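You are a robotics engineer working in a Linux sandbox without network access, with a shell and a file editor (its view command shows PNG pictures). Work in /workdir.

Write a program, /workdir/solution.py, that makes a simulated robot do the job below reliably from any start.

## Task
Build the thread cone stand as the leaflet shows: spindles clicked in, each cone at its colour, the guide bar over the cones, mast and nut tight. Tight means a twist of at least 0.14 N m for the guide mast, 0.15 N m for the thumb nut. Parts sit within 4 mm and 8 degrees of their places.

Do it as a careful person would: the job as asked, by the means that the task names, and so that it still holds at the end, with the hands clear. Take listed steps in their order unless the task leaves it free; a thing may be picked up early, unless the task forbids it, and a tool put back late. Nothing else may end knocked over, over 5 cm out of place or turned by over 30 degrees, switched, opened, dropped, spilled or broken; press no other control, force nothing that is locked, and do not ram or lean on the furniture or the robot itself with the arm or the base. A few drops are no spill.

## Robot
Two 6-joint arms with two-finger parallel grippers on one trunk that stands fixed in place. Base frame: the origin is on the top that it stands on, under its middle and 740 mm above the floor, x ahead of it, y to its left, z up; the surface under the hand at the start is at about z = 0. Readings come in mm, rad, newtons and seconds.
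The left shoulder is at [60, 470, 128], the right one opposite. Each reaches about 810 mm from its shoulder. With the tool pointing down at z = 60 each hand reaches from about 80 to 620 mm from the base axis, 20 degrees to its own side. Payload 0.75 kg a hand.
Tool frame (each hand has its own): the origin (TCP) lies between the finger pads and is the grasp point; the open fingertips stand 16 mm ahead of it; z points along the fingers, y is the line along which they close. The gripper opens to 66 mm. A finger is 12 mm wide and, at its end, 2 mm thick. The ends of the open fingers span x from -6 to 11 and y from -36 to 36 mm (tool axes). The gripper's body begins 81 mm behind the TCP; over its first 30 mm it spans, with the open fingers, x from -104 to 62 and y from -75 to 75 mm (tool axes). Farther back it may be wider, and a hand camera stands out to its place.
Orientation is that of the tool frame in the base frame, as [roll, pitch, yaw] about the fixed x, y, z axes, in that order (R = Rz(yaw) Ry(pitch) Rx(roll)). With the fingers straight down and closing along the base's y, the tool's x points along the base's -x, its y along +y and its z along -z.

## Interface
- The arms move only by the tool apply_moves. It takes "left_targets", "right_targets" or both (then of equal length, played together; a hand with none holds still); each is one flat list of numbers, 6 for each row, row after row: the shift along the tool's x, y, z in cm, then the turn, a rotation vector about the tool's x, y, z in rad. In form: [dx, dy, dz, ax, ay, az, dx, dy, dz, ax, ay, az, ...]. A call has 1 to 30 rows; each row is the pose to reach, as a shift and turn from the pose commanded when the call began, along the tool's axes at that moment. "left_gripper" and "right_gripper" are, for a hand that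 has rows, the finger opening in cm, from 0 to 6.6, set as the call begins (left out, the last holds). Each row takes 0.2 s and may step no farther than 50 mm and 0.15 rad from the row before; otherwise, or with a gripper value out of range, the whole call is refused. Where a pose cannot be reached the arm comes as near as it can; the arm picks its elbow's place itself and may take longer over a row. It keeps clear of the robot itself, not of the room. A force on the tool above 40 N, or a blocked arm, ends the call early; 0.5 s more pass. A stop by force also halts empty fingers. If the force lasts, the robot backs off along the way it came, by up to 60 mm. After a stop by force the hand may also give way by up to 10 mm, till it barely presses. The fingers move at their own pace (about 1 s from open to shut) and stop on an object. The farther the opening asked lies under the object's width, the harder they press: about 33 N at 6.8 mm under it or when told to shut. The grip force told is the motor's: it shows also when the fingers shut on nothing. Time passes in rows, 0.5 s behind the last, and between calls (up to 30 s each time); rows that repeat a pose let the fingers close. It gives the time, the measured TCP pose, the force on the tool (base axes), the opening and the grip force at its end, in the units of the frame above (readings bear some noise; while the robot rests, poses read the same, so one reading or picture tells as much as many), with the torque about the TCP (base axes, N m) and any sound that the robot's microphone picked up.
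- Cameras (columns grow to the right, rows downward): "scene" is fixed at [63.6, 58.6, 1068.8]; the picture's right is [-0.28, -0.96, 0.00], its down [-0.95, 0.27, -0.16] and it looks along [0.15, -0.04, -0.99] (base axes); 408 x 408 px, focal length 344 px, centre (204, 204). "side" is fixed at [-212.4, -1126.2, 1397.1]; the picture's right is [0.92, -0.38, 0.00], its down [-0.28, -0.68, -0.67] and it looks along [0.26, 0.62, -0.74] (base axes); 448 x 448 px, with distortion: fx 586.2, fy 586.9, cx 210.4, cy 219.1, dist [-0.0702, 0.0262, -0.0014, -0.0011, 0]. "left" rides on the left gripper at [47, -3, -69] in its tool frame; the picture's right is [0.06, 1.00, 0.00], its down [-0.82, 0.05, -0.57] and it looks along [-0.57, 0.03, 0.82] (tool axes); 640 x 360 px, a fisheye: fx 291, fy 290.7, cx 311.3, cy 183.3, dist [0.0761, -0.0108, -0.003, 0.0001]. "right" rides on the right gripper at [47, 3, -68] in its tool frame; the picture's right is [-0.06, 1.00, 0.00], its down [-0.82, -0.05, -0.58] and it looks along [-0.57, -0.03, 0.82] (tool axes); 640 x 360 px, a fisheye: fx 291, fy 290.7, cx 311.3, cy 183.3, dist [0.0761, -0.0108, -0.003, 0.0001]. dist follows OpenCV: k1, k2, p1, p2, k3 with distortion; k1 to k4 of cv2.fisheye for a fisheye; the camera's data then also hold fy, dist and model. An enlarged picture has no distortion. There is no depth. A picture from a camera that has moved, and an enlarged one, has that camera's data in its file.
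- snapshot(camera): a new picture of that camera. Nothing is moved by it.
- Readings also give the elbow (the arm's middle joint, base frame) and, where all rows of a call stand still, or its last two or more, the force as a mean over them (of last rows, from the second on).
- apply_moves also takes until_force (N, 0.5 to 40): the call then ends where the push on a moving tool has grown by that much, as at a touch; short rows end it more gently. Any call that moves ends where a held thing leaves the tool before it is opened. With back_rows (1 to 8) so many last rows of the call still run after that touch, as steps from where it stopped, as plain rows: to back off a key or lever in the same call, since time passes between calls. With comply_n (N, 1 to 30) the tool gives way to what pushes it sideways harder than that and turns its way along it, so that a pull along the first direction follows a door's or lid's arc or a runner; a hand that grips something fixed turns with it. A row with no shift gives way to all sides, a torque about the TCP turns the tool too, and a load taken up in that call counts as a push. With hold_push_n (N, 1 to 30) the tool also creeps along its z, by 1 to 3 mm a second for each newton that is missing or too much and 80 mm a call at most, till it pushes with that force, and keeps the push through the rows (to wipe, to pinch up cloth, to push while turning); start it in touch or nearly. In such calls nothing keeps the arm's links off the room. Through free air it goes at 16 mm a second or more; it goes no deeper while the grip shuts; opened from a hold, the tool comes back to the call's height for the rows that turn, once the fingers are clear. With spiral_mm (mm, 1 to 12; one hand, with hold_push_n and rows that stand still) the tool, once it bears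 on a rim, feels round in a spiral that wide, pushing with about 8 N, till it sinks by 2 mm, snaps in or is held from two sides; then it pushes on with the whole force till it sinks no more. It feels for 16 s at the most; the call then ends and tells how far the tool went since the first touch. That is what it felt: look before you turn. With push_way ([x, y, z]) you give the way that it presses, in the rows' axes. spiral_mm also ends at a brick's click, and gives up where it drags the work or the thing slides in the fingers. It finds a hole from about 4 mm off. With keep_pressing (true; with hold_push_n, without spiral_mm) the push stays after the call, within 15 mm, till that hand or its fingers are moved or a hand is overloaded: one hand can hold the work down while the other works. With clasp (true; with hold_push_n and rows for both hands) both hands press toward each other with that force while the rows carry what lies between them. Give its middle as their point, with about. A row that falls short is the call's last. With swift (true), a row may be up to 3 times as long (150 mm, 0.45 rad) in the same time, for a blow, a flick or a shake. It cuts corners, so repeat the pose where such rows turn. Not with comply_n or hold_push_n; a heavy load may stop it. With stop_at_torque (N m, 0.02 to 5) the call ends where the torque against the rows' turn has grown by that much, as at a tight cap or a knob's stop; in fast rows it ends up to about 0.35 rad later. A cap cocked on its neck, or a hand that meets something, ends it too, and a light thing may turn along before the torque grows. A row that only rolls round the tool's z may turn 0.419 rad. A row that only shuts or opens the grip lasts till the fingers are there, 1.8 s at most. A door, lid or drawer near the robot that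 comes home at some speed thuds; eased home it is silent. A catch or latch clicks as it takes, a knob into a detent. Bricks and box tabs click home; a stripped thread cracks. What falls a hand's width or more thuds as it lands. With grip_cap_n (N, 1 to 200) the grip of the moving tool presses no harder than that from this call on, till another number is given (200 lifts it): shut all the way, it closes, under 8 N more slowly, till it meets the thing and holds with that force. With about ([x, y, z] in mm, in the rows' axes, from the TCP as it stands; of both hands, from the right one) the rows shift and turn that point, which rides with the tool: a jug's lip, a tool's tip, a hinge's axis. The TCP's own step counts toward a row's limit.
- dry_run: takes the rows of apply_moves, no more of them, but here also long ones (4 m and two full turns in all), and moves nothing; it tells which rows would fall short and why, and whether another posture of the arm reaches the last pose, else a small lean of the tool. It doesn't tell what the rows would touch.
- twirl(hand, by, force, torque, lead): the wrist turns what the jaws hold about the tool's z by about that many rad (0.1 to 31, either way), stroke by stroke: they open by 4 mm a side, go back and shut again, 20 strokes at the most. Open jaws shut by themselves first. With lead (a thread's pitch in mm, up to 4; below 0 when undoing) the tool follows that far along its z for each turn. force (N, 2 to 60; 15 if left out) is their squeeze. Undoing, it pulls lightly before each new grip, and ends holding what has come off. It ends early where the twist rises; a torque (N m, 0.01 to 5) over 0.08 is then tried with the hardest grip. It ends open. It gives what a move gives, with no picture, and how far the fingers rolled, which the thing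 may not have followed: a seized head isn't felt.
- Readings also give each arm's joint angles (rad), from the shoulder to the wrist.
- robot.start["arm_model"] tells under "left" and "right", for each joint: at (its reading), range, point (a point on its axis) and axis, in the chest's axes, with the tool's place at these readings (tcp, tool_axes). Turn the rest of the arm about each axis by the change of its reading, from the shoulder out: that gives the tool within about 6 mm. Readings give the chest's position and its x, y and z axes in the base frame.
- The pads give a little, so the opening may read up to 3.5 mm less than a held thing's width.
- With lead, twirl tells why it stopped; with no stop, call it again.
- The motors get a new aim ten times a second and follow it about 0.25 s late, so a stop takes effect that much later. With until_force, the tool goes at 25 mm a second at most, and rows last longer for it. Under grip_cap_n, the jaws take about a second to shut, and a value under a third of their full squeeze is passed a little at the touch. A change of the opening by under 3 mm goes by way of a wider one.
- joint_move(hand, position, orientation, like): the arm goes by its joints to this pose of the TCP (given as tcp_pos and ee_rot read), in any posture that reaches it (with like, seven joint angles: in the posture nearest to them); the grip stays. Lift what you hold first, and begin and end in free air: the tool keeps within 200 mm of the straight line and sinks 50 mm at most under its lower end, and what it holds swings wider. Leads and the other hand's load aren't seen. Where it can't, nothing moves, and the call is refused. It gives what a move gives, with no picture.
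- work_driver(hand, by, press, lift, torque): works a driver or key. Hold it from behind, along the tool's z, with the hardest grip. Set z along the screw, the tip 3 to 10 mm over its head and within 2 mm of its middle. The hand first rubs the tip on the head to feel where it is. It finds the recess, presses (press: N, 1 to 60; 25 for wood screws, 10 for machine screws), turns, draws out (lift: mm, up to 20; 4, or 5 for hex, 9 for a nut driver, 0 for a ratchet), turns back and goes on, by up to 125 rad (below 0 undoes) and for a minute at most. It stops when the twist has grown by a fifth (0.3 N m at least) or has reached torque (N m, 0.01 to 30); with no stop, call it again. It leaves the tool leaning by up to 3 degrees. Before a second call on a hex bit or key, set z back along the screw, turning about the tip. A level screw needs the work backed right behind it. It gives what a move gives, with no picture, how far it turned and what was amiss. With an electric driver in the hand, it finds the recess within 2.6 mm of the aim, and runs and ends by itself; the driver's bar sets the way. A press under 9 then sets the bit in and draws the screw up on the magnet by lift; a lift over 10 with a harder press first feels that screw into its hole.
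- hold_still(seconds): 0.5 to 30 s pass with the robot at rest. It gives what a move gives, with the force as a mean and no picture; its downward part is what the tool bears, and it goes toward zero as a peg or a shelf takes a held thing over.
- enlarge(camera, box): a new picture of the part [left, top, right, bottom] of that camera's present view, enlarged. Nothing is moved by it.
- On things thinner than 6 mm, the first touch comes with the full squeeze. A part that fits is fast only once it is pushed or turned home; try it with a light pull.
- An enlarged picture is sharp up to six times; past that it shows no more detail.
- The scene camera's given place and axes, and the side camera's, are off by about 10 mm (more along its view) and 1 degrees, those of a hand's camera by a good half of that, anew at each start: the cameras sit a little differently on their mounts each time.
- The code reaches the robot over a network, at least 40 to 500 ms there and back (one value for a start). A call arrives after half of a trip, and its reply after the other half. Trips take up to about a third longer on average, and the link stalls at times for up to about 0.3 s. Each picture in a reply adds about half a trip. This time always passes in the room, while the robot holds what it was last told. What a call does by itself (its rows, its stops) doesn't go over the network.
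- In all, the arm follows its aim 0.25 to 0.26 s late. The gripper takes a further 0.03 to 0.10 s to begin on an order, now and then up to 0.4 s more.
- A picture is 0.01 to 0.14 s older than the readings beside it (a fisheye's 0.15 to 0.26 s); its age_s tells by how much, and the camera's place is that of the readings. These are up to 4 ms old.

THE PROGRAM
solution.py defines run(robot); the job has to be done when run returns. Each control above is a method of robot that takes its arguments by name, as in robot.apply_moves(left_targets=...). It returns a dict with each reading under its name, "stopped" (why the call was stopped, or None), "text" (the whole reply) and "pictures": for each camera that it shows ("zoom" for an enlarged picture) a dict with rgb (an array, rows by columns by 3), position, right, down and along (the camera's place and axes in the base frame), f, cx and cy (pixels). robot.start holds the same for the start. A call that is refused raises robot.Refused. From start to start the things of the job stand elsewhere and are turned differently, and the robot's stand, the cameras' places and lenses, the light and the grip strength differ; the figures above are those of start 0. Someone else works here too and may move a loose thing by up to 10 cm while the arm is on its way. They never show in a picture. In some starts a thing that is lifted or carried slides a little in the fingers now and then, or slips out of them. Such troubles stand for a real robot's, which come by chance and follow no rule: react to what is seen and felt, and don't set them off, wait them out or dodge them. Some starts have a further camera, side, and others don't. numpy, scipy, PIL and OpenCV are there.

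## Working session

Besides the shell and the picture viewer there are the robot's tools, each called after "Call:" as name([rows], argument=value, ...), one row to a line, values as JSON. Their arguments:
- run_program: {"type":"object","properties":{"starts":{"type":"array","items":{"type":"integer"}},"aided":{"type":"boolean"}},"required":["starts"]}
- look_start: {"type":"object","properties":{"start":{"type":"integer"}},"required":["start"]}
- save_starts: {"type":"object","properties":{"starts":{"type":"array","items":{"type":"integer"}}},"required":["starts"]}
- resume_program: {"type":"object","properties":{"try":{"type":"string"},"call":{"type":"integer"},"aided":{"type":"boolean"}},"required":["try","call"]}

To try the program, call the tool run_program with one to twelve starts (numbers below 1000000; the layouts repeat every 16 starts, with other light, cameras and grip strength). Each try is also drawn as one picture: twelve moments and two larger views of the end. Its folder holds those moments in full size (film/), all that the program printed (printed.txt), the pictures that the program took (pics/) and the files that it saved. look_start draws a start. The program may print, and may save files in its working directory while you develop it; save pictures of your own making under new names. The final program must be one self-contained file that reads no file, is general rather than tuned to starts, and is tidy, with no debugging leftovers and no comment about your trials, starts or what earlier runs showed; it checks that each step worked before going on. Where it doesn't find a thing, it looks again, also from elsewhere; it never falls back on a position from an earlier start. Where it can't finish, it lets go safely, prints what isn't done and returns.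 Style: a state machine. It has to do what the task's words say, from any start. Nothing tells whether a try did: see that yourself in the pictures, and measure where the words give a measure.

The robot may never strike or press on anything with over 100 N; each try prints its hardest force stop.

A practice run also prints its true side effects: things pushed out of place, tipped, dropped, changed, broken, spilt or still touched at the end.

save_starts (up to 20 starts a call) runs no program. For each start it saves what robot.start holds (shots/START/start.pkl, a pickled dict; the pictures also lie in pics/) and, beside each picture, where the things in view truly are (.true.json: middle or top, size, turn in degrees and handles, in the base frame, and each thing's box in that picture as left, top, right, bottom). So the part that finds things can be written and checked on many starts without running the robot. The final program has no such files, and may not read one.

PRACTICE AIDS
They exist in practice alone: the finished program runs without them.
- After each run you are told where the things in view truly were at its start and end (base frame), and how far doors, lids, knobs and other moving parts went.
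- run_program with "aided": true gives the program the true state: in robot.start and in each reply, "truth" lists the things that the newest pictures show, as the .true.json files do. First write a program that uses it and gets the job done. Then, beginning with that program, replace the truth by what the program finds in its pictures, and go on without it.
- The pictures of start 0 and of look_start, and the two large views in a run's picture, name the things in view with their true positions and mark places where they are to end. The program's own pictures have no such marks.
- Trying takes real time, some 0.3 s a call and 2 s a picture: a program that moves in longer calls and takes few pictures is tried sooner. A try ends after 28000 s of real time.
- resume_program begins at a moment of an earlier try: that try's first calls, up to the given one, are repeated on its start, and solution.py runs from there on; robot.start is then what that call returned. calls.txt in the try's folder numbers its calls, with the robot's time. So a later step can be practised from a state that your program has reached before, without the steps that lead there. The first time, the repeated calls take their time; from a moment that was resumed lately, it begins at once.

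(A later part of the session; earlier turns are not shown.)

Call:
run_program(starts=[116,114,115,103,104,105,106,107,108,110])

```text
start 116: the program ran to its end; ended at 1714 s after 814 calls; force stops 0; side effects: none; picture: runs/041_start116/film.png
truly, at the start (base frame, mm): cone adapter middle [491.0, 309.0, 26.0], turned -25.0 degrees; cone adapter middle [343.0, 454.0, 26.0], turned 137.0 degrees; cone adapter middle [340.0, 389.0, 26.0], turned 25.0 degrees; cone adapter middle [115.0, 344.0, 17.0], turned -176.0 degrees; overlocker cone middle [123.0, -311.0, 41.0], turned -87.0 degrees; overlocker cone middle [365.0, -244.0, 50.0], turned -22.0 degrees; overlocker cone middle [282.0, -202.0, 50.0], turned 35.0 degrees; overlocker cone middle [350.0, -165.0, 50.0], turned -90.0 degrees; thread guide bar middle [455.0, 50.0, 24.0], turned -90.0 degrees; steel spindle middle [260.0, 412.0, 53.0], turned -90.0 degrees; steel spindle middle [260.0, 367.0, 53.0], turned -90.0 degrees; steel spindle middle [260.0, 322.0, 53.0], turned -90.0 degrees; steel spindle middle [260.0, 277.0, 53.0], turned -90.0 degrees; guide mast middle [440.0, 250.0, 93.0], turned -90.0 degrees; thumb nut middle [475.0, -138.0, 17.0], turned -176.0 degrees; red top middle [476.0, 568.0, 32.0], its own corners (two of the hem, then the upper outer ends) [[480.0, 489.0, 1.0], [472.0, 561.0, 1.0], [574.0, 617.0, 1.0], [399.0, 513.0, 1.0]], the middle of its top edge [498.0, 652.0, 5.0], 21% lying open
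truly, at the end (base frame, mm): cone adapter middle [320.0, -58.0, 42.0], turned -77.0 degrees; cone adapter middle [323.0, 178.0, 42.0], turned 66.0 degrees; cone adapter middle [322.0, 110.0, 42.0], turned 133.0 degrees; cone adapter middle [321.0, 10.0, 42.0], turned 94.0 degrees; overlocker cone middle [323.0, 178.0, 74.0], turned -1.0 degrees; overlocker cone middle [321.0, 110.0, 74.0], turned -3.0 degrees; overlocker cone middle [320.0, 10.0, 74.0], turned 43.0 degrees; overlocker cone middle [321.0, -58.0, 74.0], turned -1.0 degrees; thread guide bar middle [322.0, 60.0, 180.0], turned -90.0 degrees; steel spindle middle [320.0, -58.0, 53.0], turned 20.0 degrees; steel spindle middle [321.0, 10.0, 53.0], turned 68.0 degrees; steel spindle middle [323.0, 178.0, 53.0], turned -112.0 degrees; steel spindle middle [322.0, 110.0, 53.0], turned 128.0 degrees; guide mast middle [322.0, 60.0, 109.0], turned -130.0 degrees; thumb nut middle [322.0, 60.0, 192.0], turned -175.0 degrees; red top middle [476.0, 568.0, 32.0], its own corners (two of the hem, then the upper outer ends) [[480.0, 489.0, 1.0], [472.0, 561.0, 1.0], [574.0, 617.0, 1.0], [399.0, 513.0, 1.0]], the middle of its top edge [498.0, 652.0, 5.0], 21% lying open
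pick: the mast does not show in the fingers
choose: no part for the cream cone at +118 mm is to be found
The stand is built.
calls 814 real 1570 done 15 troubles 2

start 114: the program ran to its end; ended at 1244 s after 700 calls; force stops 0; side effects: none; picture: runs/041_start114/film.png
truly, at the start (base frame, mm): cone adapter middle [468.0, 258.0, 22.0], turned -104.0 degrees; cone adapter middle [80.0, -35.0, 17.0], turned 159.0 degrees; cone adapter middle [335.0, 208.0, 26.0], turned 63.0 degrees; cone adapter middle [405.0, 300.0, 26.0], turned -5.0 degrees; overlocker cone middle [192.0, -336.0, 50.0], turned 144.0 degrees; overlocker cone middle [334.0, -486.0, 20.0], turned -9.0 degrees; overlocker cone middle [181.0, -247.0, 50.0], turned 28.0 degrees; overlocker cone middle [289.0, -288.0, 50.0], turned 16.0 degrees; thread guide bar middle [405.0, -50.0, 24.0], turned -90.0 degrees; steel spindle middle [210.0, 312.0, 53.0], turned -90.0 degrees; steel spindle middle [210.0, 267.0, 53.0], turned -90.0 degrees; steel spindle middle [210.0, 222.0, 53.0], turned -90.0 degrees; steel spindle middle [210.0, 177.0, 53.0], turned -90.0 degrees; guide mast middle [390.0, 150.0, 93.0], turned -90.0 degrees; thumb nut middle [423.0, -228.0, 17.0], turned -112.0 degrees; cone stand base middle [270.0, -40.0, 23.0], turned -90.0 degrees
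truly, at the end (base frame, mm): cone adapter middle [270.0, -90.0, 42.0], turned -87.0 degrees; cone adapter middle [270.0, -159.0, 42.0], turned 169.0 degrees; cone adapter middle [271.0, 10.0, 42.0], turned -167.0 degrees; cone adapter middle [271.0, 77.0, 42.0], turned -66.0 degrees; overlocker cone middle [272.0, 77.0, 74.0], turned -167.0 degrees; overlocker cone middle [272.0, 10.0, 74.0], turned 136.0 degrees; overlocker cone middle [270.0, -91.0, 74.0], turned 27.0 degrees; overlocker cone middle [271.0, -159.0, 74.0], turned 36.0 degrees; thread guide bar middle [270.0, -39.0, 180.0], turned -90.0 degrees; steel spindle middle [271.0, 78.0, 53.0], turned -100.0 degrees; steel spindle middle [270.0, -90.0, 53.0], turned -129.0 degrees; steel spindle middle [270.0, 10.0, 53.0], turned 170.0 degrees; steel spindle middle [270.0, -158.0, 53.0], turned -20.0 degrees; guide mast middle [270.0, -40.0, 109.0], turned -109.0 degrees; thumb nut middle [270.0, -40.0, 192.0], turned 3.0 degrees; red top middle [426.0, 468.0, 32.0], its own corners (two of the hem, then the upper outer ends) [[430.0, 389.0, 1.0], [422.0, 461.0, 1.0], [524.0, 517.0, 1.0], [349.0, 413.0, 1.0]], the middle of its top edge [448.0, 552.0, 5.0], 21% lying open
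The stand is built.
calls 700 real 1255 done 15 troubles 0

start 115: the program ran to its end; ended at 1323 s after 732 calls; force stops 0; side effects: none; picture: runs/041_start115/film.png
truly, at the start (base frame, mm): cone adapter middle [464.0, 296.0, 26.0], turned 12.0 degrees; cone adapter middle [324.0, 184.0, 26.0], turned -84.0 degrees; cone adapter middle [192.0, 313.0, 22.0], turned 56.0 degrees; cone adapter middle [150.0, -15.0, 17.0], turned 174.0 degrees; overlocker cone middle [131.0, -314.0, 41.0], turned 27.0 degrees; overlocker cone middle [343.0, -380.0, 50.0], turned -14.0 degrees; overlocker cone middle [240.0, -243.0, 50.0], turned -50.0 degrees; overlocker cone middle [376.0, -269.0, 50.0], turned 69.0 degrees; thread guide bar middle [455.0, -50.0, 24.0], turned -90.0 degrees; steel spindle middle [260.0, 312.0, 53.0], turned -90.0 degrees; steel spindle middle [260.0, 267.0, 53.0], turned -90.0 degrees; steel spindle middle [260.0, 222.0, 53.0], turned -90.0 degrees; steel spindle middle [260.0, 177.0, 53.0], turned -90.0 degrees; guide mast middle [440.0, 150.0, 93.0], turned -90.0 degrees; thumb nut middle [400.0, -135.0, 17.0], turned -7.0 degrees; cone stand base middle [320.0, -40.0, 23.0], turned -90.0 degrees
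truly, at the end (base frame, mm): cone adapter middle [321.0, 79.0, 42.0], turned -7.0 degrees; cone adapter middle [321.0, 10.0, 42.0], turned 66.0 degrees; cone adapter middle [320.0, -90.0, 42.0], turned -124.0 degrees; cone adapter middle [320.0, -158.0, 42.0], turned 145.0 degrees; overlocker cone middle [322.0, 79.0, 74.0], turned -62.0 degrees; overlocker cone middle [322.0, 9.0, 74.0], turned 55.0 degrees; overlocker cone middle [319.0, -91.0, 74.0], turned -40.0 degrees; overlocker cone middle [320.0, -158.0, 74.0], turned 89.0 degrees; thread guide bar middle [321.0, -39.0, 180.0], turned -90.0 degrees; steel spindle middle [321.0, 11.0, 53.0], turned -30.0 degrees; steel spindle middle [321.0, 79.0, 53.0], turned -110.0 degrees; steel spindle middle [320.0, -89.0, 53.0], turned 2.0 degrees; steel spindle middle [320.0, -157.0, 53.0], turned 13.0 degrees; guide mast middle [321.0, -39.0, 109.0], turned -126.0 degrees; thumb nut middle [321.0, -39.0, 192.0], turned 87.0 degrees; red top middle [476.0, 468.0, 32.0], its own corners (two of the hem, then the upper outer ends) [[480.0, 389.0, 1.0], [472.0, 461.0, 1.0], [574.0, 517.0, 1.0], [399.0, 413.0, 1.0]], the middle of its top edge [498.0, 552.0, 5.0], 21% lying open
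The stand is built.
calls 732 real 1313 done 15 troubles 0

start 103: the program ran to its end; ended at 1416 s after 770 calls; force stops 0; side effects: none; picture: runs/041_start103/film.png
truly, at the start (base frame, mm): cone adapter middle [292.0, 320.0, 23.0], turned 26.0 degrees; cone adapter middle [142.0, 141.0, 22.0], turned -36.0 degrees; cone adapter middle [130.0, 351.0, 17.0], turned 77.0 degrees; cone adapter middle [157.0, 82.0, 26.0], turned 68.0 degrees; overlocker cone middle [195.0, -445.0, 50.0], turned -80.0 degrees; overlocker cone middle [277.0, -422.0, 50.0], turned -108.0 degrees; overlocker cone middle [215.0, -315.0, 50.0], turned -90.0 degrees; overlocker cone middle [300.0, -315.0, 50.0], turned -90.0 degrees; thread guide bar middle [405.0, -100.0, 24.0], turned -90.0 degrees; steel spindle middle [210.0, 262.0, 53.0], turned -90.0 degrees; steel spindle middle [210.0, 217.0, 53.0], turned -90.0 degrees; steel spindle middle [210.0, 172.0, 53.0], turned -90.0 degrees; steel spindle middle [210.0, 127.0, 53.0], turned -90.0 degrees; guide mast middle [390.0, 100.0, 93.0], turned -90.0 degrees; thumb nut middle [434.0, -288.0, 17.0], turned -177.0 degrees; red top middle [426.0, 418.0, 32.0], its own corners (two of the hem, then the upper outer ends) [[430.0, 339.0, 1.0], [422.0, 411.0, 1.0], [524.0, 467.0, 1.0], [349.0, 363.0, 1.0]], the middle of its top edge [448.0, 502.0, 5.0], 21% lying open
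truly, at the end (base frame, mm): cone adapter middle [270.0, -141.0, 42.0], turned 99.0 degrees; cone adapter middle [270.0, 27.0, 42.0], turned 88.0 degrees; cone adapter middle [270.0, -42.0, 42.0], turned -134.0 degrees; cone adapter middle [270.0, -209.0, 42.0], turned 37.0 degrees; overlocker cone middle [271.0, 26.0, 74.0], turned 149.0 degrees; overlocker cone middle [270.0, -43.0, 74.0], turned -178.0 degrees; overlocker cone middle [270.0, -142.0, 74.0], turned -79.0 degrees; overlocker cone middle [271.0, -210.0, 74.0], turned -71.0 degrees; thread guide bar middle [270.0, -90.0, 180.0], turned -90.0 degrees; steel spindle middle [270.0, 27.0, 53.0], turned -101.0 degrees; steel spindle middle [270.0, -41.0, 53.0], turned 151.0 degrees; steel spindle middle [270.0, -141.0, 53.0], turned -31.0 degrees; steel spindle middle [270.0, -209.0, 53.0], turned -10.0 degrees; guide mast middle [270.0, -91.0, 109.0], turned -111.0 degrees; thumb nut middle [270.0, -91.0, 192.0], turned -123.0 degrees; red top middle [426.0, 418.0, 32.0], its own corners (two of the hem, then the upper outer ends) [[430.0, 339.0, 1.0], [422.0, 411.0, 1.0], [524.0, 467.0, 1.0], [349.0, 363.0, 1.0]], the middle of its top edge [448.0, 502.0, 5.0], 21% lying open
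The stand is built.
calls 770 real 1411 done 15 troubles 0

start 104: the program ran to its end; ended at 1355 s after 734 calls; force stops 0; side effects: none; picture: runs/041_start104/film.png
truly, at the start (base frame, mm): cone adapter middle [192.0, 242.0, 22.0], turned 37.0 degrees; cone adapter middle [120.0, 32.0, 17.0], turned -35.0 degrees; cone adapter middle [456.0, 225.0, 26.0], turned 64.0 degrees; cone adapter middle [322.0, 237.0, 26.0], turned 7.0 degrees; overlocker cone middle [308.0, -424.0, 50.0], turned -70.0 degrees; overlocker cone middle [356.0, -339.0, 50.0], turned -69.0 degrees; overlocker cone middle [240.0, -272.0, 50.0], turned -136.0 degrees; overlocker cone middle [350.0, -265.0, 50.0], turned -90.0 degrees; thread guide bar middle [455.0, -50.0, 24.0], turned -90.0 degrees; steel spindle middle [260.0, 312.0, 53.0], turned -90.0 degrees; steel spindle middle [260.0, 267.0, 53.0], turned -90.0 degrees; steel spindle middle [260.0, 222.0, 53.0], turned -90.0 degrees; steel spindle middle [260.0, 177.0, 53.0], turned -90.0 degrees; guide mast middle [440.0, 150.0, 93.0], turned -90.0 degrees; thumb nut middle [469.0, -238.0, 17.0], turned 47.0 degrees; cone stand base middle [320.0, -40.0, 23.0], turned -90.0 degrees
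truly, at the end (base frame, mm): cone adapter middle [320.0, -90.0, 42.0], turned -147.0 degrees; cone adapter middle [319.0, -157.0, 42.0], turned -104.0 degrees; cone adapter middle [320.0, 79.0, 42.0], turned 35.0 degrees; cone adapter middle [320.0, 11.0, 42.0], turned 138.0 degrees; overlocker cone middle [320.0, 79.0, 74.0], turned -119.0 degrees; overlocker cone middle [321.0, 11.0, 74.0], turned 141.0 degrees; overlocker cone middle [320.0, -91.0, 74.0], turned -115.0 degrees; overlocker cone middle [319.0, -157.0, 74.0], turned -109.0 degrees; thread guide bar middle [321.0, -39.0, 180.0], turned -90.0 degrees; steel spindle middle [320.0, 78.0, 53.0], turned -91.0 degrees; steel spindle middle [320.0, -90.0, 53.0], turned 84.0 degrees; steel spindle middle [320.0, 10.0, 53.0], turned 120.0 degrees; steel spindle middle [320.0, -158.0, 53.0], turned 0.0 degrees; guide mast middle [320.0, -40.0, 109.0], turned -109.0 degrees; thumb nut middle [320.0, -40.0, 192.0], turned -59.0 degrees; red top middle [476.0, 468.0, 32.0], its own corners (two of the hem, then the upper outer ends) [[480.0, 389.0, 1.0], [472.0, 461.0, 1.0], [574.0, 517.0, 1.0], [399.0, 413.0, 1.0]], the middle of its top edge [498.0, 552.0, 5.0], 21% lying open
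The stand is built.
calls 734 real 1338 done 15 troubles 0

start 105: the program ran to its end; ended at 1220 s after 675 calls; force stops 0; side effects: none; picture: runs/041_start105/film.png
truly, at the start (base frame, mm): cone adapter middle [496.0, 189.0, 26.0], turned 44.0 degrees; cone adapter middle [229.0, -127.0, 26.0], turned -175.0 degrees; cone adapter middle [337.0, 129.0, 26.0], turned -105.0 degrees; cone adapter middle [191.0, 61.0, 22.0], turned -162.0 degrees; overlocker cone middle [270.0, -448.0, 50.0], turned -103.0 degrees; overlocker cone middle [383.0, -413.0, 50.0], turned 27.0 degrees; overlocker cone middle [173.0, -288.0, 41.0], turned -137.0 degrees; overlocker cone middle [343.0, -289.0, 50.0], turned 81.0 degrees; thread guide bar middle [455.0, -100.0, 24.0], turned -90.0 degrees; steel spindle middle [260.0, 262.0, 53.0], turned -90.0 degrees; steel spindle middle [260.0, 217.0, 53.0], turned -90.0 degrees; steel spindle middle [260.0, 172.0, 53.0], turned -90.0 degrees; steel spindle middle [260.0, 127.0, 53.0], turned -90.0 degrees; guide mast middle [440.0, 100.0, 93.0], turned -90.0 degrees; thumb nut middle [402.0, -177.0, 17.0], turned -28.0 degrees; cone stand base middle [320.0, -90.0, 23.0], turned -90.0 degrees
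truly, at the end (base frame, mm): cone adapter middle [320.0, 27.0, 42.0], turned 13.0 degrees; cone adapter middle [319.0, -209.0, 42.0], turned 150.0 degrees; cone adapter middle [320.0, -41.0, 42.0], turned -25.0 degrees; cone adapter middle [319.0, -141.0, 42.0], turned -164.0 degrees; overlocker cone middle [321.0, 27.0, 74.0], turned -93.0 degrees; overlocker cone middle [320.0, -42.0, 74.0], turned -136.0 degrees; overlocker cone middle [319.0, -141.0, 74.0], turned -136.0 degrees; overlocker cone middle [319.0, -209.0, 74.0], turned 91.0 degrees; thread guide bar middle [320.0, -90.0, 180.0], turned -91.0 degrees; steel spindle middle [320.0, 27.0, 53.0], turned -100.0 degrees; steel spindle middle [320.0, -41.0, 53.0], turned 150.0 degrees; steel spindle middle [320.0, -141.0, 53.0], turned 11.0 degrees; steel spindle middle [320.0, -209.0, 53.0], turned 12.0 degrees; guide mast middle [320.0, -91.0, 109.0], turned -140.0 degrees; thumb nut middle [320.0, -91.0, 192.0], turned 143.0 degrees; red top middle [476.0, 418.0, 32.0], its own corners (two of the hem, then the upper outer ends) [[480.0, 339.0, 1.0], [472.0, 411.0, 1.0], [574.0, 467.0, 1.0], [399.0, 363.0, 1.0]], the middle of its top edge [498.0, 502.0, 5.0], 21% lying open
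pick: the amber cone is not where it was
The stand is built.
calls 675 real 1221 done 15 troubles 1

start 106: the program ran to its end; ended at 1336 s after 690 calls; force stops 0; side effects: none; picture: runs/041_start106/film.png
truly, at the start (base frame, mm): cone adapter middle [360.0, 287.0, 26.0], turned 116.0 degrees; cone adapter middle [316.0, 116.0, 26.0], turned 85.0 degrees; cone adapter middle [161.0, 198.0, 26.0], turned -62.0 degrees; cone adapter middle [161.0, 295.0, 26.0], turned -136.0 degrees; overlocker cone middle [200.0, -441.0, 50.0], turned -104.0 degrees; overlocker cone middle [286.0, -469.0, 50.0], turned -56.0 degrees; overlocker cone middle [178.0, -310.0, 50.0], turned 171.0 degrees; overlocker cone middle [315.0, -296.0, 50.0], turned 149.0 degrees; thread guide bar middle [405.0, -100.0, 24.0], turned -90.0 degrees; steel spindle middle [210.0, 262.0, 53.0], turned -90.0 degrees; steel spindle middle [210.0, 217.0, 53.0], turned -90.0 degrees; steel spindle middle [210.0, 172.0, 53.0], turned -90.0 degrees; steel spindle middle [210.0, 127.0, 53.0], turned -90.0 degrees; guide mast middle [390.0, 100.0, 93.0], turned -90.0 degrees; thumb nut middle [362.0, -233.0, 17.0], turned -70.0 degrees; cone stand base middle [270.0, -90.0, 23.0], turned -90.0 degrees
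truly, at the end (base frame, mm): cone adapter middle [270.0, -40.0, 42.0], turned -92.0 degrees; cone adapter middle [270.0, -209.0, 42.0], turned -174.0 degrees; cone adapter middle [269.0, -141.0, 42.0], turned 30.0 degrees; cone adapter middle [270.0, 27.0, 42.0], turned -136.0 degrees; overlocker cone middle [270.0, 27.0, 74.0], turned 156.0 degrees; overlocker cone middle [270.0, -39.0, 74.0], turned -116.0 degrees; overlocker cone middle [270.0, -141.0, 74.0], turned -179.0 degrees; overlocker cone middle [270.0, -209.0, 74.0], turned 169.0 degrees; thread guide bar middle [270.0, -90.0, 180.0], turned 90.0 degrees; steel spindle middle [270.0, 28.0, 53.0], turned 172.0 degrees; steel spindle middle [270.0, -40.0, 53.0], turned 162.0 degrees; steel spindle middle [270.0, -140.0, 53.0], turned -21.0 degrees; steel spindle middle [270.0, -208.0, 53.0], turned -1.0 degrees; guide mast middle [270.0, -90.0, 109.0], turned -119.0 degrees; thumb nut middle [270.0, -90.0, 192.0], turned 143.0 degrees; red top middle [426.0, 418.0, 32.0], its own corners (two of the hem, then the upper outer ends) [[430.0, 339.0, 1.0], [422.0, 411.0, 1.0], [524.0, 467.0, 1.0], [349.0, 363.0, 1.0]], the middle of its top edge [448.0, 502.0, 5.0], 21% lying open
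The stand is built.
calls 690 real 1313 done 15 troubles 0

start 107: the program ran to its end; ended at 1620 s after 861 calls; force stops 1, the hardest at 40 N; side effects: none; picture: runs/041_start107/film.png
truly, at the start (base frame, mm): cone adapter middle [99.0, 319.0, 17.0], turned 137.0 degrees; cone adapter middle [162.0, -21.0, 26.0], turned -19.0 degrees; cone adapter middle [410.0, 151.0, 26.0], turned 117.0 degrees; cone adapter middle [162.0, 97.0, 26.0], turned -62.0 degrees; overlocker cone middle [215.0, -450.0, 50.0], turned -74.0 degrees; overlocker cone middle [309.0, -400.0, 50.0], turned 169.0 degrees; overlocker cone middle [173.0, -293.0, 50.0], turned 25.0 degrees; overlocker cone middle [317.0, -285.0, 50.0], turned -83.0 degrees; thread guide bar middle [405.0, -100.0, 24.0], turned -90.0 degrees; steel spindle middle [210.0, 262.0, 53.0], turned -90.0 degrees; steel spindle middle [210.0, 217.0, 53.0], turned -90.0 degrees; steel spindle middle [210.0, 172.0, 53.0], turned -90.0 degrees; steel spindle middle [210.0, 127.0, 53.0], turned -90.0 degrees; guide mast middle [390.0, 100.0, 93.0], turned -90.0 degrees; thumb nut middle [356.0, -173.0, 17.0], turned -21.0 degrees; cone stand kit board middle [305.0, -90.0, 15.0], turned -90.0 degrees
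truly, at the end (base frame, mm): cone adapter middle [270.0, -41.0, 42.0], turned -40.0 degrees; cone adapter middle [270.0, -208.0, 42.0], turned -51.0 degrees; cone adapter middle [271.0, 28.0, 42.0], turned -15.0 degrees; cone adapter middle [270.0, -140.0, 42.0], turned -122.0 degrees; overlocker cone middle [272.0, 27.0, 74.0], turned -132.0 degrees; overlocker cone middle [270.0, -41.0, 74.0], turned 109.0 degrees; overlocker cone middle [269.0, -140.0, 74.0], turned 24.0 degrees; overlocker cone middle [271.0, -209.0, 74.0], turned -73.0 degrees; thread guide bar middle [271.0, -90.0, 180.0], turned 89.0 degrees; steel spindle middle [270.0, 28.0, 53.0], turned -101.0 degrees; steel spindle middle [270.0, -40.0, 53.0], turned 164.0 degrees; steel spindle middle [270.0, -140.0, 53.0], turned 11.0 degrees; steel spindle middle [270.0, -208.0, 53.0], turned 20.0 degrees; guide mast middle [270.0, -90.0, 109.0], turned -128.0 degrees; thumb nut middle [270.0, -90.0, 192.0], turned 71.0 degrees; red top middle [426.0, 418.0, 32.0], its own corners (two of the hem, then the upper outer ends) [[430.0, 339.0, 1.0], [422.0, 411.0, 1.0], [524.0, 467.0, 1.0], [349.0, 363.0, 1.0]], the middle of its top edge [448.0, 502.0, 5.0], 21% lying open
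place: the left arm was stopped: stopped in row 6 (left hand): the force on the tool passed its limit at 40 N (the readings are from after the stop); the commanded pose is now the measured one
place: the right arm was stopped: stopped in row 14 (right hand): the held thing left the tool; the commanded pose is now the measured one
straighten: the bar does not stay in line
The stand is built.
calls 861 real 1644 done 15 troubles 3

start 108: the program ran to its end; ended at 1333 s after 738 calls; force stops 0; side effects: none; picture: runs/041_start108/film.png
truly, at the start (base frame, mm): cone adapter middle [170.0, 271.0, 26.0], turned -95.0 degrees; cone adapter middle [171.0, -71.0, 26.0], turned 94.0 degrees; cone adapter middle [239.0, 306.0, 26.0], turned -3.0 degrees; cone adapter middle [45.0, 314.0, 17.0], turned -6.0 degrees; overlocker cone middle [202.0, -550.0, 20.0], turned 5.0 degrees; overlocker cone middle [315.0, -472.0, 50.0], turned -132.0 degrees; overlocker cone middle [173.0, -337.0, 50.0], turned -170.0 degrees; overlocker cone middle [334.0, -334.0, 50.0], turned -32.0 degrees; thread guide bar middle [405.0, -100.0, 24.0], turned -90.0 degrees; steel spindle middle [210.0, 262.0, 53.0], turned -90.0 degrees; steel spindle middle [210.0, 217.0, 53.0], turned -90.0 degrees; steel spindle middle [210.0, 172.0, 53.0], turned -90.0 degrees; steel spindle middle [210.0, 127.0, 53.0], turned -90.0 degrees; guide mast middle [390.0, 100.0, 93.0], turned -90.0 degrees; thumb nut middle [431.0, -262.0, 17.0], turned 159.0 degrees; red top middle [426.0, 418.0, 32.0], its own corners (two of the hem, then the upper outer ends) [[430.0, 339.0, 1.0], [422.0, 411.0, 1.0], [524.0, 467.0, 1.0], [349.0, 363.0, 1.0]], the middle of its top edge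 [448.0, 502.0, 5.0], 21% lying open
truly, at the end (base frame, mm): cone adapter middle [271.0, 27.0, 42.0], turned 5.0 degrees; cone adapter middle [270.0, -209.0, 42.0], turned 74.0 degrees; cone adapter middle [270.0, -142.0, 42.0], turned 73.0 degrees; cone adapter middle [270.0, -42.0, 42.0], turned 164.0 degrees; overlocker cone middle [272.0, 27.0, 74.0], turned 24.0 degrees; overlocker cone middle [269.0, -42.0, 74.0], turned -172.0 degrees; overlocker cone middle [269.0, -143.0, 74.0], turned -50.0 degrees; overlocker cone middle [270.0, -209.0, 74.0], turned -2.0 degrees; thread guide bar middle [269.0, -91.0, 180.0], turned -90.0 degrees; steel spindle middle [270.0, -41.0, 53.0], turned -42.0 degrees; steel spindle middle [270.0, 27.0, 53.0], turned -91.0 degrees; steel spindle middle [270.0, -141.0, 53.0], turned -30.0 degrees; steel spindle middle [270.0, -209.0, 53.0], turned 0.0 degrees; guide mast middle [270.0, -91.0, 109.0], turned -111.0 degrees; thumb nut middle [270.0, -91.0, 192.0], turned 71.0 degrees; red top middle [426.0, 418.0, 32.0], its own corners (two of the hem, then the upper outer ends) [[430.0, 339.0, 1.0], [422.0, 411.0, 1.0], [524.0, 467.0, 1.0], [349.0, 363.0, 1.0]], the middle of its top edge [448.0, 502.0, 5.0], 21% lying open
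pick: the adapter is not where it was
The stand is built.
calls 738 real 1293 done 15 troubles 1

start 110: the program ran to its end; ended at 1436 s after 714 calls; force stops 0; side effects: none; picture: runs/041_start110/film.png
truly, at the start (base frame, mm): cone adapter middle [311.0, 191.0, 26.0], turned -7.0 degrees; cone adapter middle [459.0, 240.0, 26.0], turned 171.0 degrees; cone adapter middle [325.0, 342.0, 26.0], turned 41.0 degrees; cone adapter middle [188.0, 60.0, 21.0], turned 36.0 degrees; overlocker cone middle [147.0, -307.0, 20.0], turned 63.0 degrees; overlocker cone middle [377.0, -364.0, 50.0], turned 149.0 degrees; overlocker cone middle [279.0, -280.0, 50.0], turned -90.0 degrees; overlocker cone middle [350.0, -265.0, 50.0], turned -90.0 degrees; thread guide bar middle [455.0, -50.0, 24.0], turned -90.0 degrees; steel spindle middle [260.0, 312.0, 53.0], turned -90.0 degrees; steel spindle middle [260.0, 267.0, 53.0], turned -90.0 degrees; steel spindle middle [260.0, 222.0, 53.0], turned -90.0 degrees; steel spindle middle [260.0, 177.0, 53.0], turned -90.0 degrees; guide mast middle [440.0, 150.0, 93.0], turned -90.0 degrees; thumb nut middle [498.0, -164.0, 17.0], turned 92.0 degrees; cone stand base middle [320.0, -40.0, 23.0], turned -90.0 degrees
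truly, at the end (base frame, mm): cone adapter middle [320.0, -91.0, 42.0], turned 114.0 degrees; cone adapter middle [320.0, 77.0, 42.0], turned 161.0 degrees; cone adapter middle [320.0, 10.0, 42.0], turned 159.0 degrees; cone adapter middle [319.0, -158.0, 42.0], turned -85.0 degrees; overlocker cone middle [320.0, 76.0, 74.0], turned -31.0 degrees; overlocker cone middle [320.0, 9.0, 74.0], turned 0.0 degrees; overlocker cone middle [319.0, -92.0, 74.0], turned -52.0 degrees; overlocker cone middle [318.0, -158.0, 74.0], turned -72.0 degrees; thread guide bar middle [320.0, -41.0, 180.0], turned -90.0 degrees; steel spindle middle [320.0, 9.0, 53.0], turned -50.0 degrees; steel spindle middle [320.0, 77.0, 53.0], turned -110.0 degrees; steel spindle middle [320.0, -91.0, 53.0], turned 3.0 degrees; steel spindle middle [320.0, -159.0, 53.0], turned 12.0 degrees; guide mast middle [320.0, -41.0, 109.0], turned -111.0 degrees; thumb nut middle [320.0, -41.0, 192.0], turned 5.0 degrees; red top middle [476.0, 468.0, 32.0], its own corners (two of the hem, then the upper outer ends) [[480.0, 389.0, 1.0], [472.0, 461.0, 1.0], [574.0, 517.0, 1.0], [399.0, 413.0, 1.0]], the middle of its top edge [498.0, 552.0, 5.0], 21% lying open
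pick: the amber cone is not where it was
The stand is built.
calls 714 real 1320 done 15 troubles 1
```

```bash
cd /workdir; cp solution.py tmp/solution_041.py; f=runs/041_start107/notes.txt; grep -n "TROUBLE" $f | cut -c1-150; n=$(grep -n "TROUBLE" $f | head -1 | cut -d: -f1); sed -n "$((n-14)),$((n+22))p" $f | cut -c1-260
```

```text
32:[69] TROUBLE the left arm was stopped: stopped in row 6 (left hand): the force on the tool passed its limit at 40 N (the readings are from after th
260:[491] TROUBLE the right arm was stopped: stopped in row 14 (right hand): the held thing left the tool; the commanded pose is now the measured one
439:[811] TROUBLE the bar does not stay in line
[43]   look (38, 122) [ 0.7 -0.   0.1] [ 0.1  0.2 -0.2] sd 0.9 base [266.8 -90.5] -0.29
[46]   look (29, 91) [-0.4 -0.2  0.3] [ 0.  0. -0.] sd 0.8 base [266.7 -90.3] -0.38
[46] CHOOSE t=120 real 176 
[46] PICK t=120 real 177 left mast -> mast h=140 lean=30
[50]   look (20, 70) [-0.1 -0.4  0.4] [-0.1 -0.  -0. ] sd 0.8 base [266.7 -90.7] -0.26
[51]   fit MAST 0.76 moved [0.3 0.  0.2] [-0.2 -0.1 -0. ] at [120.7 190.1   9. ] [-0.1  0.2]
[57]   settle  gl118.0,192.1,153.6 st120.3,190.8,154.8 st120.0,191.7,153.3 st119.5,192.2,152.2 gl118.8,192.7,154.6 
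[58]   shut 23.2 20.1
[60]   fit MAST 0.69 moved [ 0.2 -1.3  0.3] [-0.8 -0.1 -0. ] at [121.3 189.9  35.4] [0.1 0.5]
[60] PLACE t=150 real 196 
[62]   look (22, 60) [-0.1 -0.6 -0.1] [-0. -0.  0.] sd 0.6 base [266.9 -90.7] -0.36
[63]   fit MAST 0.67 moved [ 0.7  0.4 -3.4] [ 0.1 -0.3 -0. ] at [-2.2  3.4 53.8] [ 0.  -0.6]
[69]   reply apply_moves None stopped in row 6 (left hand): the force on the tool passed its limit at 40 
[69]   feed FAILED gl-2.7,0.2,37.2 gl-0.5,0.2,40.5 st-0.3,-0.1,40.8 st0.1,-0.8,41.0
[69] TROUBLE the left arm was stopped: stopped in row 6 (left hand): the force on the tool passed its limit at 40 N (the readings are from after the stop); the commanded pose is now the measured one
[69] RECOVER t=164 real 207 
[69] LET_GO t=164 real 207 
[71] INSPECT t=168 real 209 
[72]   look (26, 69) [-0.1 -0.2 -0.3] [-0.  0.  0.] sd 0.5 base [267.  -90.9] -0.37
[73]   fit MAST 0.74 moved [ 0.8 -2.5  0.1] [-1.9 -0.7 -0. ] at [ 0.4 -0.1 30.3] [-0.1  0.2]
[73] FASTEN t=168 real 211 
[79]   look (29, 147) [-0.1 -0.6  0.6] [ 0.1  0.1 -0. ] sd 0.8 base [266.9 -90.8] -0.26
[85]   settle  gl-0.5,1.1,180.0 st1.6,-0.5,177.6 st1.8,-0.5,176.9 st1.8,-0.5,176.7 gl0.8,-0.3,176.5 
[87]   shut 23.5 20.7
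[88]   stroke 0.0 gl0.8,-0.3,176.5 tw 0.04
[90] INSPECT t=212 real 240 
[91]   look (39, 85) [ 0.1  0.  -0.4] [-0.1  0.   0. ] sd 0.6 base [266.9 -90.9] -0.37
[92]   fit MAST 0.72 moved [ 0.3 -1.  -0.2] [-0.3  0.1 -0. ] at [ 0.3 -0.9 29.1] [0.1 0.3]
[92] FASTEN t=212 real 243 
[96]   look (25, 147) [-0.  -0.3  0.4] [0. 0. 0.] sd 0.6 base [266.8 -91.1] -0.29
[99]   settle  gl-0.7,-0.8,177.0 st-0.4,-0.5,176.3 
[101]   shut 23.2 19.5
[102]   stroke 0.0 st-0.4,-0.5,176.3 tw 0.06
[104] INSPECT t=248 real 266 
[105]   look (39, 94) [ 0.1  0.1 -0.3] [0. 0. 0.] sd 0.6 base [266.8 -91. ] -0.37
[106]   fit MAST 0.74 moved [ 0.4 -0.8 -0.1] [-0.2  0.1  0. ] at [ 0.3 -0.9 27.9] [0.1 0.2]
[106] FASTEN t=248 real 269 
```

```bash
cd /workdir; f=runs/041_start116/notes.txt; n=$(grep -n "TROUBLE" $f | head -1 | cut -d: -f1); sed -n "$((n-9)),$((n+22))p" $f | cut -c1-260
```

```text
[76]   stock 3s lost cream cone |
[76] CHOOSE t=221 real 265 
[76] PICK t=221 real 265 left mast -> mast h=140 lean=15
[79]   look (9, 58) [ 0.  -0.2 -0.1] [-0.  0.  0.] sd 0.5 base [307.5  61. ] -0.44
[80]   fit MAST 0.54 moved [ 0.7  0.1 -0.1] [-0.2 -0.3 -0. ] at [120.7 189.8   9.2] [-0.3  0.2]
[82]   settle  gl120.3,190.8,155.1 
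[83]   shut 23.2 33.4
[85]   fit MAST 0.36 moved [ 3.6 -2.8 -1.3] [-1.2 -1.2 -0. ] at [121.3 190.1  33.9] [-1.  1.]
[85]   fit MAST 0.32 moved [ -0.1  -0.3 -14.7] [-0.   0.6  0. ] at [117.6 192.5  20.5] [ 0.8 -0.1]
[85] TROUBLE the mast does not show in the fingers
[85] RECOVER t=245 real 280 
[85] CARRY_ON t=245 real 280 
[87]   look (7, 83) [ 0.1  0.1 -0.3] [-0. -0.  0.] sd 0.5 base [307.   60.9] -0.25
[88]   fit MAST 0.36 moved [ 5.4 -3.4  3.4] [-0.4 -0.2 -0. ] at [120.7 192.2  57.1] [ 0.8 -0.3]
[88]   fit MAST 0.57 moved [  6.2  -4.  -24.5] [-1.1 -1.5 -0. ] at [121.5 191.7  29.2] [-0.5  0.4]
[88] PLACE t=248 real 285 
[90]   look (22, 89) [-0.1  0.2  0.1] [-0.1  0.   0. ] sd 0.5 base [307.5  60.9] -0.59
[91]   fit MAST 0.62 moved [0.2 0.4 0.4] [ 0.1 -0.1  0. ] at [-3.5  3.8 54.4] [ 0.3 -0.7]
[96]   feed False gl-0.9,1.2,41.1 st0.4,-0.9,41.6 si1.1,-3.9,36.0(F2) si0.9,-3.6,35.9(F-0) 
[99]   look (23, 91) [0.  0.7 0.4] [-0.  0.  0.] sd 0.5 base [307.6  60.9] -0.63
[100]   fit MAST 0.63 moved [ 1.  -1.7  0.1] [-0.6 -0.4 -0. ] at [ 0.7  1.  55.7] [-0.2  0.1]
[106]   feed True gl-2.0,-0.3,40.0 st1.1,-1.9,42.3 st0.4,-0.2,40.4 si-0.4,1.0,33.4(F0) si-0.9,3.3,30.8(F4) 
[107]   lower  si-0.9,3.3,30.8(F4) si-1.0,3.3,30.8(F9) 
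[107] LET_GO t=279 real 309 
[109] INSPECT t=283 real 311 
[110]   look (26, 102) [0.1 0.6 0.1] [-0.1  0.   0. ] sd 0.5 base [307.8  60.8] -0.63
[111]   fit MAST 0.65 moved [ 1.4 -2.6 -0.8] [-1.1 -0.7  0. ] at [ 0.2  0.7 30.1] [-0.1  0.1]
[111] FASTEN t=283 real 313 
[114]   look (38, 81) [-0.3  0.1 -0.8] [0.1 0.1 0. ] sd 0.6 base [307.6  61. ] -0.55
[120]   settle  gl1.4,-0.6,177.1 st1.0,-0.9,176.4 gl-0.3,1.0,176.9 st1.0,-1.5,183.1 si1.6,-3.2,176.5(F-0) 
[122]   shut 22.6 32.8
[123]   stroke 0.0 si1.6,-3.2,176.5(F-0) tw 0.08
```

```bash
cd /workdir; sed -n 58,72p runs/041_start107/calls.txt | cut -c1-230; echo; sed -n 82,92p runs/041_start116/calls.txt | cut -c1-230; sed -n '/    def sink/,/    def spin/p' src/c_arm.py; sed -n '/    def follow/,/    def learn/p' src/c_arm.py | head -70; sed -n '/    def check_hold/,/    def travel/p' src/i_hand.py | head -70
```

```text
58 147.9 s apply_moves
59 150.3 s apply_moves
60 150.6 s enlarge
61 154.6 s apply_moves
62 154.9 s snapshot
63 155.4 s enlarge
64 156.8 s apply_moves
65 158.2 s apply_moves
66 159.5 s apply_moves
67 160.5 s apply_moves
68 161.4 s apply_moves
69 163.8 s apply_moves
70 165.4 s apply_moves
71 167.5 s apply_moves
72 167.8 s snapshot

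82 240.4 s apply_moves
83 242.3 s apply_moves
84 244.8 s apply_moves
85 245.2 s enlarge
86 247.8 s apply_moves
87 248.2 s snapshot
88 248.9 s enlarge
89 253.9 s apply_moves
90 254.3 s snapshot
91 255.0 s enlarge
92 256.7 s apply_moves
    def sink(self, point, distance):
        """Lowers a point by the shoulder alone and tells how far it went. What is missing presses, with 2 N a mm."""
        q, before = self.q, carry(self.tool, point)[2]
        aim = q[1] + self.lag(q)[1, 1] - distance / self.levers(point)[2, 1]
        rows = np.tile(self.command, (int(distance / 3) + 2, 1))
        rows[:, 1] = np.linspace(self.command[1], aim, len(rows) + 1)[1:]
        self.play(rows)
        return before - carry(self.tool, point)[2]

    def relax(self):
        """Takes the push off the shoulder, so that the hand does not creep on."""
        command = self.command.copy()
        command[1] = self.q[1] + self.lag(self.q)[:, 1].mean()
        self.play([command], rest=0)

    def spin(self, angle, step=0.38, **options):
    def follow(self, path, grip=None, free=True, **options):
        """Runs through postures (as read). In free air, what is left over at the end teaches the lag."""
        at = self.q
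        commands, command, heading = [], self.command, np.zeros(6, int)
        for q in path:
            moves = np.abs(q - at) > 0.0018
            heading = np.where(moves, np.sign(q - at), heading).astype(int)
            at = np.where(moves | (heading * (q - at) > 0), q, at)
            back, forth = self.lag(q)
            command = np.select([heading > 0, heading < 0], [at + forth, at + back], command)
            commands.append(command)
        self.play(commands, grip=grip, **options)
        if free and np.abs(at - self.q).max() > 0.06:
            self.forget_command()
            raise Trouble(f"the {self.side} arm did not get there")
        if free and self.command_known:
            for joint in np.nonzero(heading)[0]:
                self.learnt_lag[int(heading[joint] > 0), joint] += 0.4 * np.clip((at - self.q)[joint], -0.01, 0.01)
            self.learnt_lag = np.clip(self.learnt_lag, -0.02, 0.02)
        lag = self.lag(self.q)
        self.middle = lag.mean(0)
        if free:
            self.middle = np.where(heading, (self.middle + self.command - self.q - heading * (lag[1] - lag[0]) / 2) / 2,
                                   self.middle)

    def line(self, T, step=12.0):
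        """Postures on the straight way to the pose T."""
        way = difference(T, self.tool)
        count = int(max(length(way[:3]) / step, length(way[3:]) / 0.1)) + 1
        return self.posture(blend(self.tool, T, np.arange(1, count + 1) / count))

    def glide(self, T, step=12.0, **options):
        path = self.line(T, step)
        if self.linkage.slack(path).min() < 0 or np.abs(np.diff(np.r_[[self.q], path], axis=0)).max() > 0.6:
            raise Trouble(f"the {self.side} arm cannot reach there")
        self.follow(path, **options)

    def levers(self, point):
        """How a point, given in the tool's frame, shifts (rows) with each joint (columns)."""
        J = self.linkage.jacobian(self.q)
        return J[:3] + np.cross(J[3:].T, self.tool[:3, :3] @ point).T

    def play(self, commands, **options):
        if not self.send(commands, **options):
            raise Trouble(f"the {self.side} arm was stopped: {self.link.readings['stopped']}")

    def steer(self, point, shift):
        """One small step that shifts a point sideways. Only base and elbow move: the other joints stick and jump."""
        q, joints = self.q, [0, 2]
        J = self.levers(point)[:2, joints]
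        step = 0.8 * np.linalg.solve(J.T @ J + 40 ** 2 * np.eye(2), J.T @ shift)
        back, forth = self.lag(q)[:, joints]
        way = np.clip(step * length(J.T) / 0.5, -1, 1)
        command = self.command.copy()
        command[joints] = (q + self.middle)[joints] + step + 0.38 * way * (forth - back)
        self.play([command], rest=0)
        self.middle[joints] += 0.5 * np.clip(step - (self.q - q)[joints], -0.003, 0.003)

    def sink(self, point, distance):
        """Lowers a point by the shoulder alone and tells how far it went. What is missing presses, with 2 N a mm."""
        q, before = self.q, carry(self.tool, point)[2]
        aim = q[1] + self.lag(q)[1, 1] - distance / self.levers(point)[2, 1]
        rows = np.tile(self.command, (int(distance / 3) + 2, 1))
        rows[:, 1] = np.linspace(self.command[1], aim, len(rows) + 1)[1:]
        self.play(rows)
        return before - carry(self.tool, point)[2]

    def relax(self):
        """Takes the push off the shoulder, so that the hand does not creep on."""
        command = self.command.copy()
    def check_hold(self, slide=1.0):
        """Measures how the part sits in the fingers."""
        if not self.holds_something:
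            raise Trouble(f"the {self.part} has slipped out of the fingers")
        x, y, z = self.tool[:3, :3].T
        spread = freedom(self.held, carry(self.tool, self.grasp.pad), [slide * x, 0.4 * y, slide * z],
                         [0.008 * x, 0.008 * z, slide * y / self.part.shape.reach])
        found = self.examine(self.part, self.held, spread)
        if found is None:
            raise Trouble(f"the {self.part} does not show in the fingers")
        self.hold = inverse(self.tool) @ found

    # ---- moving

    def mover(self, opening=0.0):
        load = placed(self.hold, self.part.shape.balls()) if self.part else None
        return Mover(self, self.layout.blocks(self.part), max(opening, self.width), load)

    def travel(self, T, opening=None):
```

```bash
cd /workdir; f=runs/041_start107/notes.txt; sed -n 250,275p $f | cut -c1-200; echo ...; sed -n '385,470p' $f | grep -v "look (" | cut -c1-170
```

```text
[474]   fit CONE 0.74 moved [ 0.3  0.7 -1.3] [ 1.2 -0.8 -0. ] at [ -1.5 -49.   32.3] [ 0. -0.]
[474] CHOOSE t=907 real 839 
[474] PICK t=907 real 842 right cream cone -> cream cone at +118 mm h=56 lean=15
[477]   look (5, 101) [ 0.3  0.2 -0.6] [ 0.  -0.1  0. ] sd 0.5 base [266.8 -91.2] -0.38
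[478]   fit CONE 0.79 moved [ 0.9 -0.4 -1.2] [-0.2 -0.6  0. ] at [ -53.5 -358.5    9.1] [-0.3  0.1]
[486]   settle  gl-55.0,-359.0,71.1 st-54.9,-358.2,70.2 st-53.9,-357.8,70.1 
[487]   shut 37.7 20.0
[490]   fit CONE 0.73 moved [ 0.1 -0.2 -0.4] [-0.6  0.6 -0. ] at [ -53.2 -358.3   37.2] [0.5 0.8]
[490] PLACE t=930 real 858 
[491]   reply apply_moves thud stopped in row 14 (right hand): the held thing left the tool; the commanded
[491] TROUBLE the right arm was stopped: stopped in row 14 (right hand): the held thing left the tool; the commanded pose is now the measured one
[491] RECOVER t=935 real 862 
[492] SURVEY t=937 real 862 
[507]   look (67, 549) [-0.3  0.2 -0.2] [-0. -0. -0.] sd 1.5 base [266.9 -91. ] -0.34
[507]     try black cone 0.57 [ 314.  -285.5    7.4] 1
[507]     try rack 0.50 [208.3 194.2  10.2] 1
[507]     try bar 0.53 [ 400.1 -101.    22.2] 0
[507]     try nut 0.69 [ 352.9 -174.     9. ] 2
[507]     try cream cone 0.75 [ 216.4 -428.9   10.3] 0
[507]     try cream cone 0.32 [ 126.9 -354.7    0. ] 2
[507]     try cream cone 0.30 [ 203.8 -406.8   33.8] 96
[507]   stock 5s lost | cream cone:[ 216.4 -428.9  10.3],0
[507] CALIBRATE t=942 real 881 
[507] CHOOSE t=942 real 881 
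[507] PICK t=942 real 885 right black cone -> black cone at -118 mm h=56 lean=15
[509]   look (36, 144) [-0.  -0.2  0.1] [ 0.   0.1 -0. ] sd 0.5 base [266.7 -90.8] -0.30
...
[684]   fit BAR 0.62 moved [1.3 0.4 0.1] [-0.  -0.1  0.1] at [  1.3   0.5 175.1] [-0.1  0. ]
[684] FASTEN t=1290 real 1252 
[694]   settle  gl0.8,0.4,212.0 si0.3,1.3,208.2(F3) st-0.4,1.4,206.6 gl-0.8,-1.3,206.4 gl0.3,-1.0,208.2 
[696]   shut 27.0 19.6
[697]   stroke 0.0 gl0.3,-1.0,208.2 tw 0.05
[699] INSPECT t=1331 real 1293 
[701]   fit NUT 0.61 moved [ 0.5 -0.7 -0.2] [-0.6  0.2  0. ] at [  0.5  -0.8 185. ] [0.2 0.6]
[701] STRAIGHTEN t=1331 real 1295 
[703]   fit BAR 0.63 moved [1.3 0.3 0.1] [-0.  -0.1  0. ] at [  1.3   0.3 175.1] [-0.1  0. ]
[703] FASTEN t=1331 real 1299 
[710]   settle  gl0.7,-0.5,207.4 st0.8,0.6,207.6 
[712]   shut 26.7 20.2
[713]   stroke 0.0 st0.8,0.6,207.6 tw 0.05
[715] INSPECT t=1368 real 1336 
[717]   fit NUT 0.57 moved [ 0.5 -0.3  0. ] [-0.3  0.4 -0. ] at [  0.5  -0.4 184.1] [0.4 0.3]
[717] STRAIGHTEN t=1368 real 1338 
[719]   fit BAR 0.60 moved [1.4 0.4 0.1] [-0.1  0.1 -0.2] at [  1.3   0.4 175.1] [0.1 0.1]
[719] FASTEN t=1368 real 1341 
[726]   settle  gl1.3,0.1,205.9 st0.3,-0.6,206.2 
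[728]   shut 27.0 19.8
[729]   reply apply_moves None stopped in row 10 (right hand): the torque grew by the amount asked; the co
[741]   stroke 0.27336171013285465 st0.3,-0.6,206.2 -0.81:0.13 -0.76:0.13 -0.71:0.15 -0.66:0.18 -0.61:0.16 -0.56:0.19 -0.51:0.21 -0.46:0.20 -0.41:0.22 -0.37:0.27 -0.32:0.
[743] INSPECT t=1415 real 1414 
[745]   fit NUT 0.68 moved [-0.5  0.1  0.8] [-0.4  0.5  0. ] at [ -0.4   0.7 184.8] [0.5 0.4]
[745] CHOOSE t=1415 real 1417 
[745] STRAIGHTEN t=1415 real 1417 
[747]   fit BAR 0.64 moved [0.3 0.4 0.7] [ 0.1  0.  -0.3] at [  0.3   0.5 175.7] [ 0.  -0.1]
[752]   settle  gl-8.8,-84.6,191.3 
[758]   settle  gl-8.8,-84.6,191.3 st-3.0,-81.2,190.1 st-2.6,-81.8,189.8 st-2.2,-82.1,189.6 st-1.7,-82.5,189.3 
[764]   fit BAR 0.61 moved [1.4 1.6 0.5] [ 0.1  0.2 -0.4] at [  1.3   1.1 175.5] [ 0.2 -0.1]
[769]   settle  gl-3.0,-83.4,188.8 
[775]   settle  gl-3.0,-83.4,188.8 st-1.4,-83.2,191.0 st-1.0,-82.9,191.2 st-0.6,-82.9,191.2 st0.0,-83.2,191.1 
[781]   fit BAR 0.64 moved [1.3 1.1 0.5] [0.1 0.2 0.4] at [  1.2   1.1 175.5] [ 0.2 -0.1]
[786]   settle  gl-1.8,-83.9,190.5 
[792]   settle  gl-1.8,-83.9,190.5 st-0.7,-83.0,191.3 st-0.7,-83.0,191.3 st-0.3,-83.0,191.2 st-0.1,-82.8,191.0 
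[798]   fit BAR 0.61 moved [1.3 1.2 0.5] [0.1 0.3 0.5] at [  1.3   1.2 175.5] [ 0.3 -0.1]
[803]   settle  gl-2.1,-84.0,190.4 
[809]   settle  gl-2.1,-84.0,190.4 st-0.3,-81.4,189.5 st-0.2,-82.0,188.6 st-0.2,-82.4,188.3 st0.0,-82.6,188.1 
[811] TROUBLE the bar does not stay in line
[811] RECOVER t=1546 real 1555 
[813] SURVEY t=1550 real 1558 
[827]     try rack 0.53 [208.3 194.2  10.2] 1
[827]   stock 0s lost |
[827] CALIBRATE t=1556 real 1570 
[827] CHOOSE t=1556 real 1570 
[827] INSPECT t=1556 real 1570 
[830]   fit NUT 0.77 moved [-0.5  0.3 -0.3] [ 0.1  0.1 -0. ] at [ -0.3   0.2 183.7] [ 0.1 -0.1]
[830] STRAIGHTEN t=1569 real 1576 
[832]   fit BAR 0.67 moved [0.1 0.2 0.2] [ 0.  -0.1  0.5] at [  0.3   0.5 175.2] [-0.1 -0. ]
[832] FASTEN t=1569 real 1579 
[837]   settle  gl-0.5,-0.4,208.6 
[839]   shut 27.0 19.9
[840]   reply apply_moves None stopped in row 2 (right hand): the torque grew by the amount asked; the com
[852]   stroke 0.21322613714417882 gl-0.5,-0.4,208.6 -2.56:0.10 -2.51:0.14 -2.46:0.16 -2.41:0.20 -2.36:0.14 -2.32:0.21 -2.27:0.23 -2.21:0.20 -2.17:0.20 -2.11:0.19 -2.06:0
[854] INSPECT t=1605 real 1632 
[856]   fit NUT 0.64 moved [-0.4 -0.5  0.3] [0.2 0.6 0. ] at [ -0.4  -0.5 184.3] [ 0.6 -0.2]
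[856] CHOOSE t=1605 real 1634 
[856] STRAIGHTEN t=1605 real 1634 
[858]   fit BAR 0.73 moved [0.6 0.2 0.3] [-0.1 -0.  -0. ] at [  0.7   0.2 175.3] [-0.   0.1]
[858] FINISH t=1605 real 1637 
```

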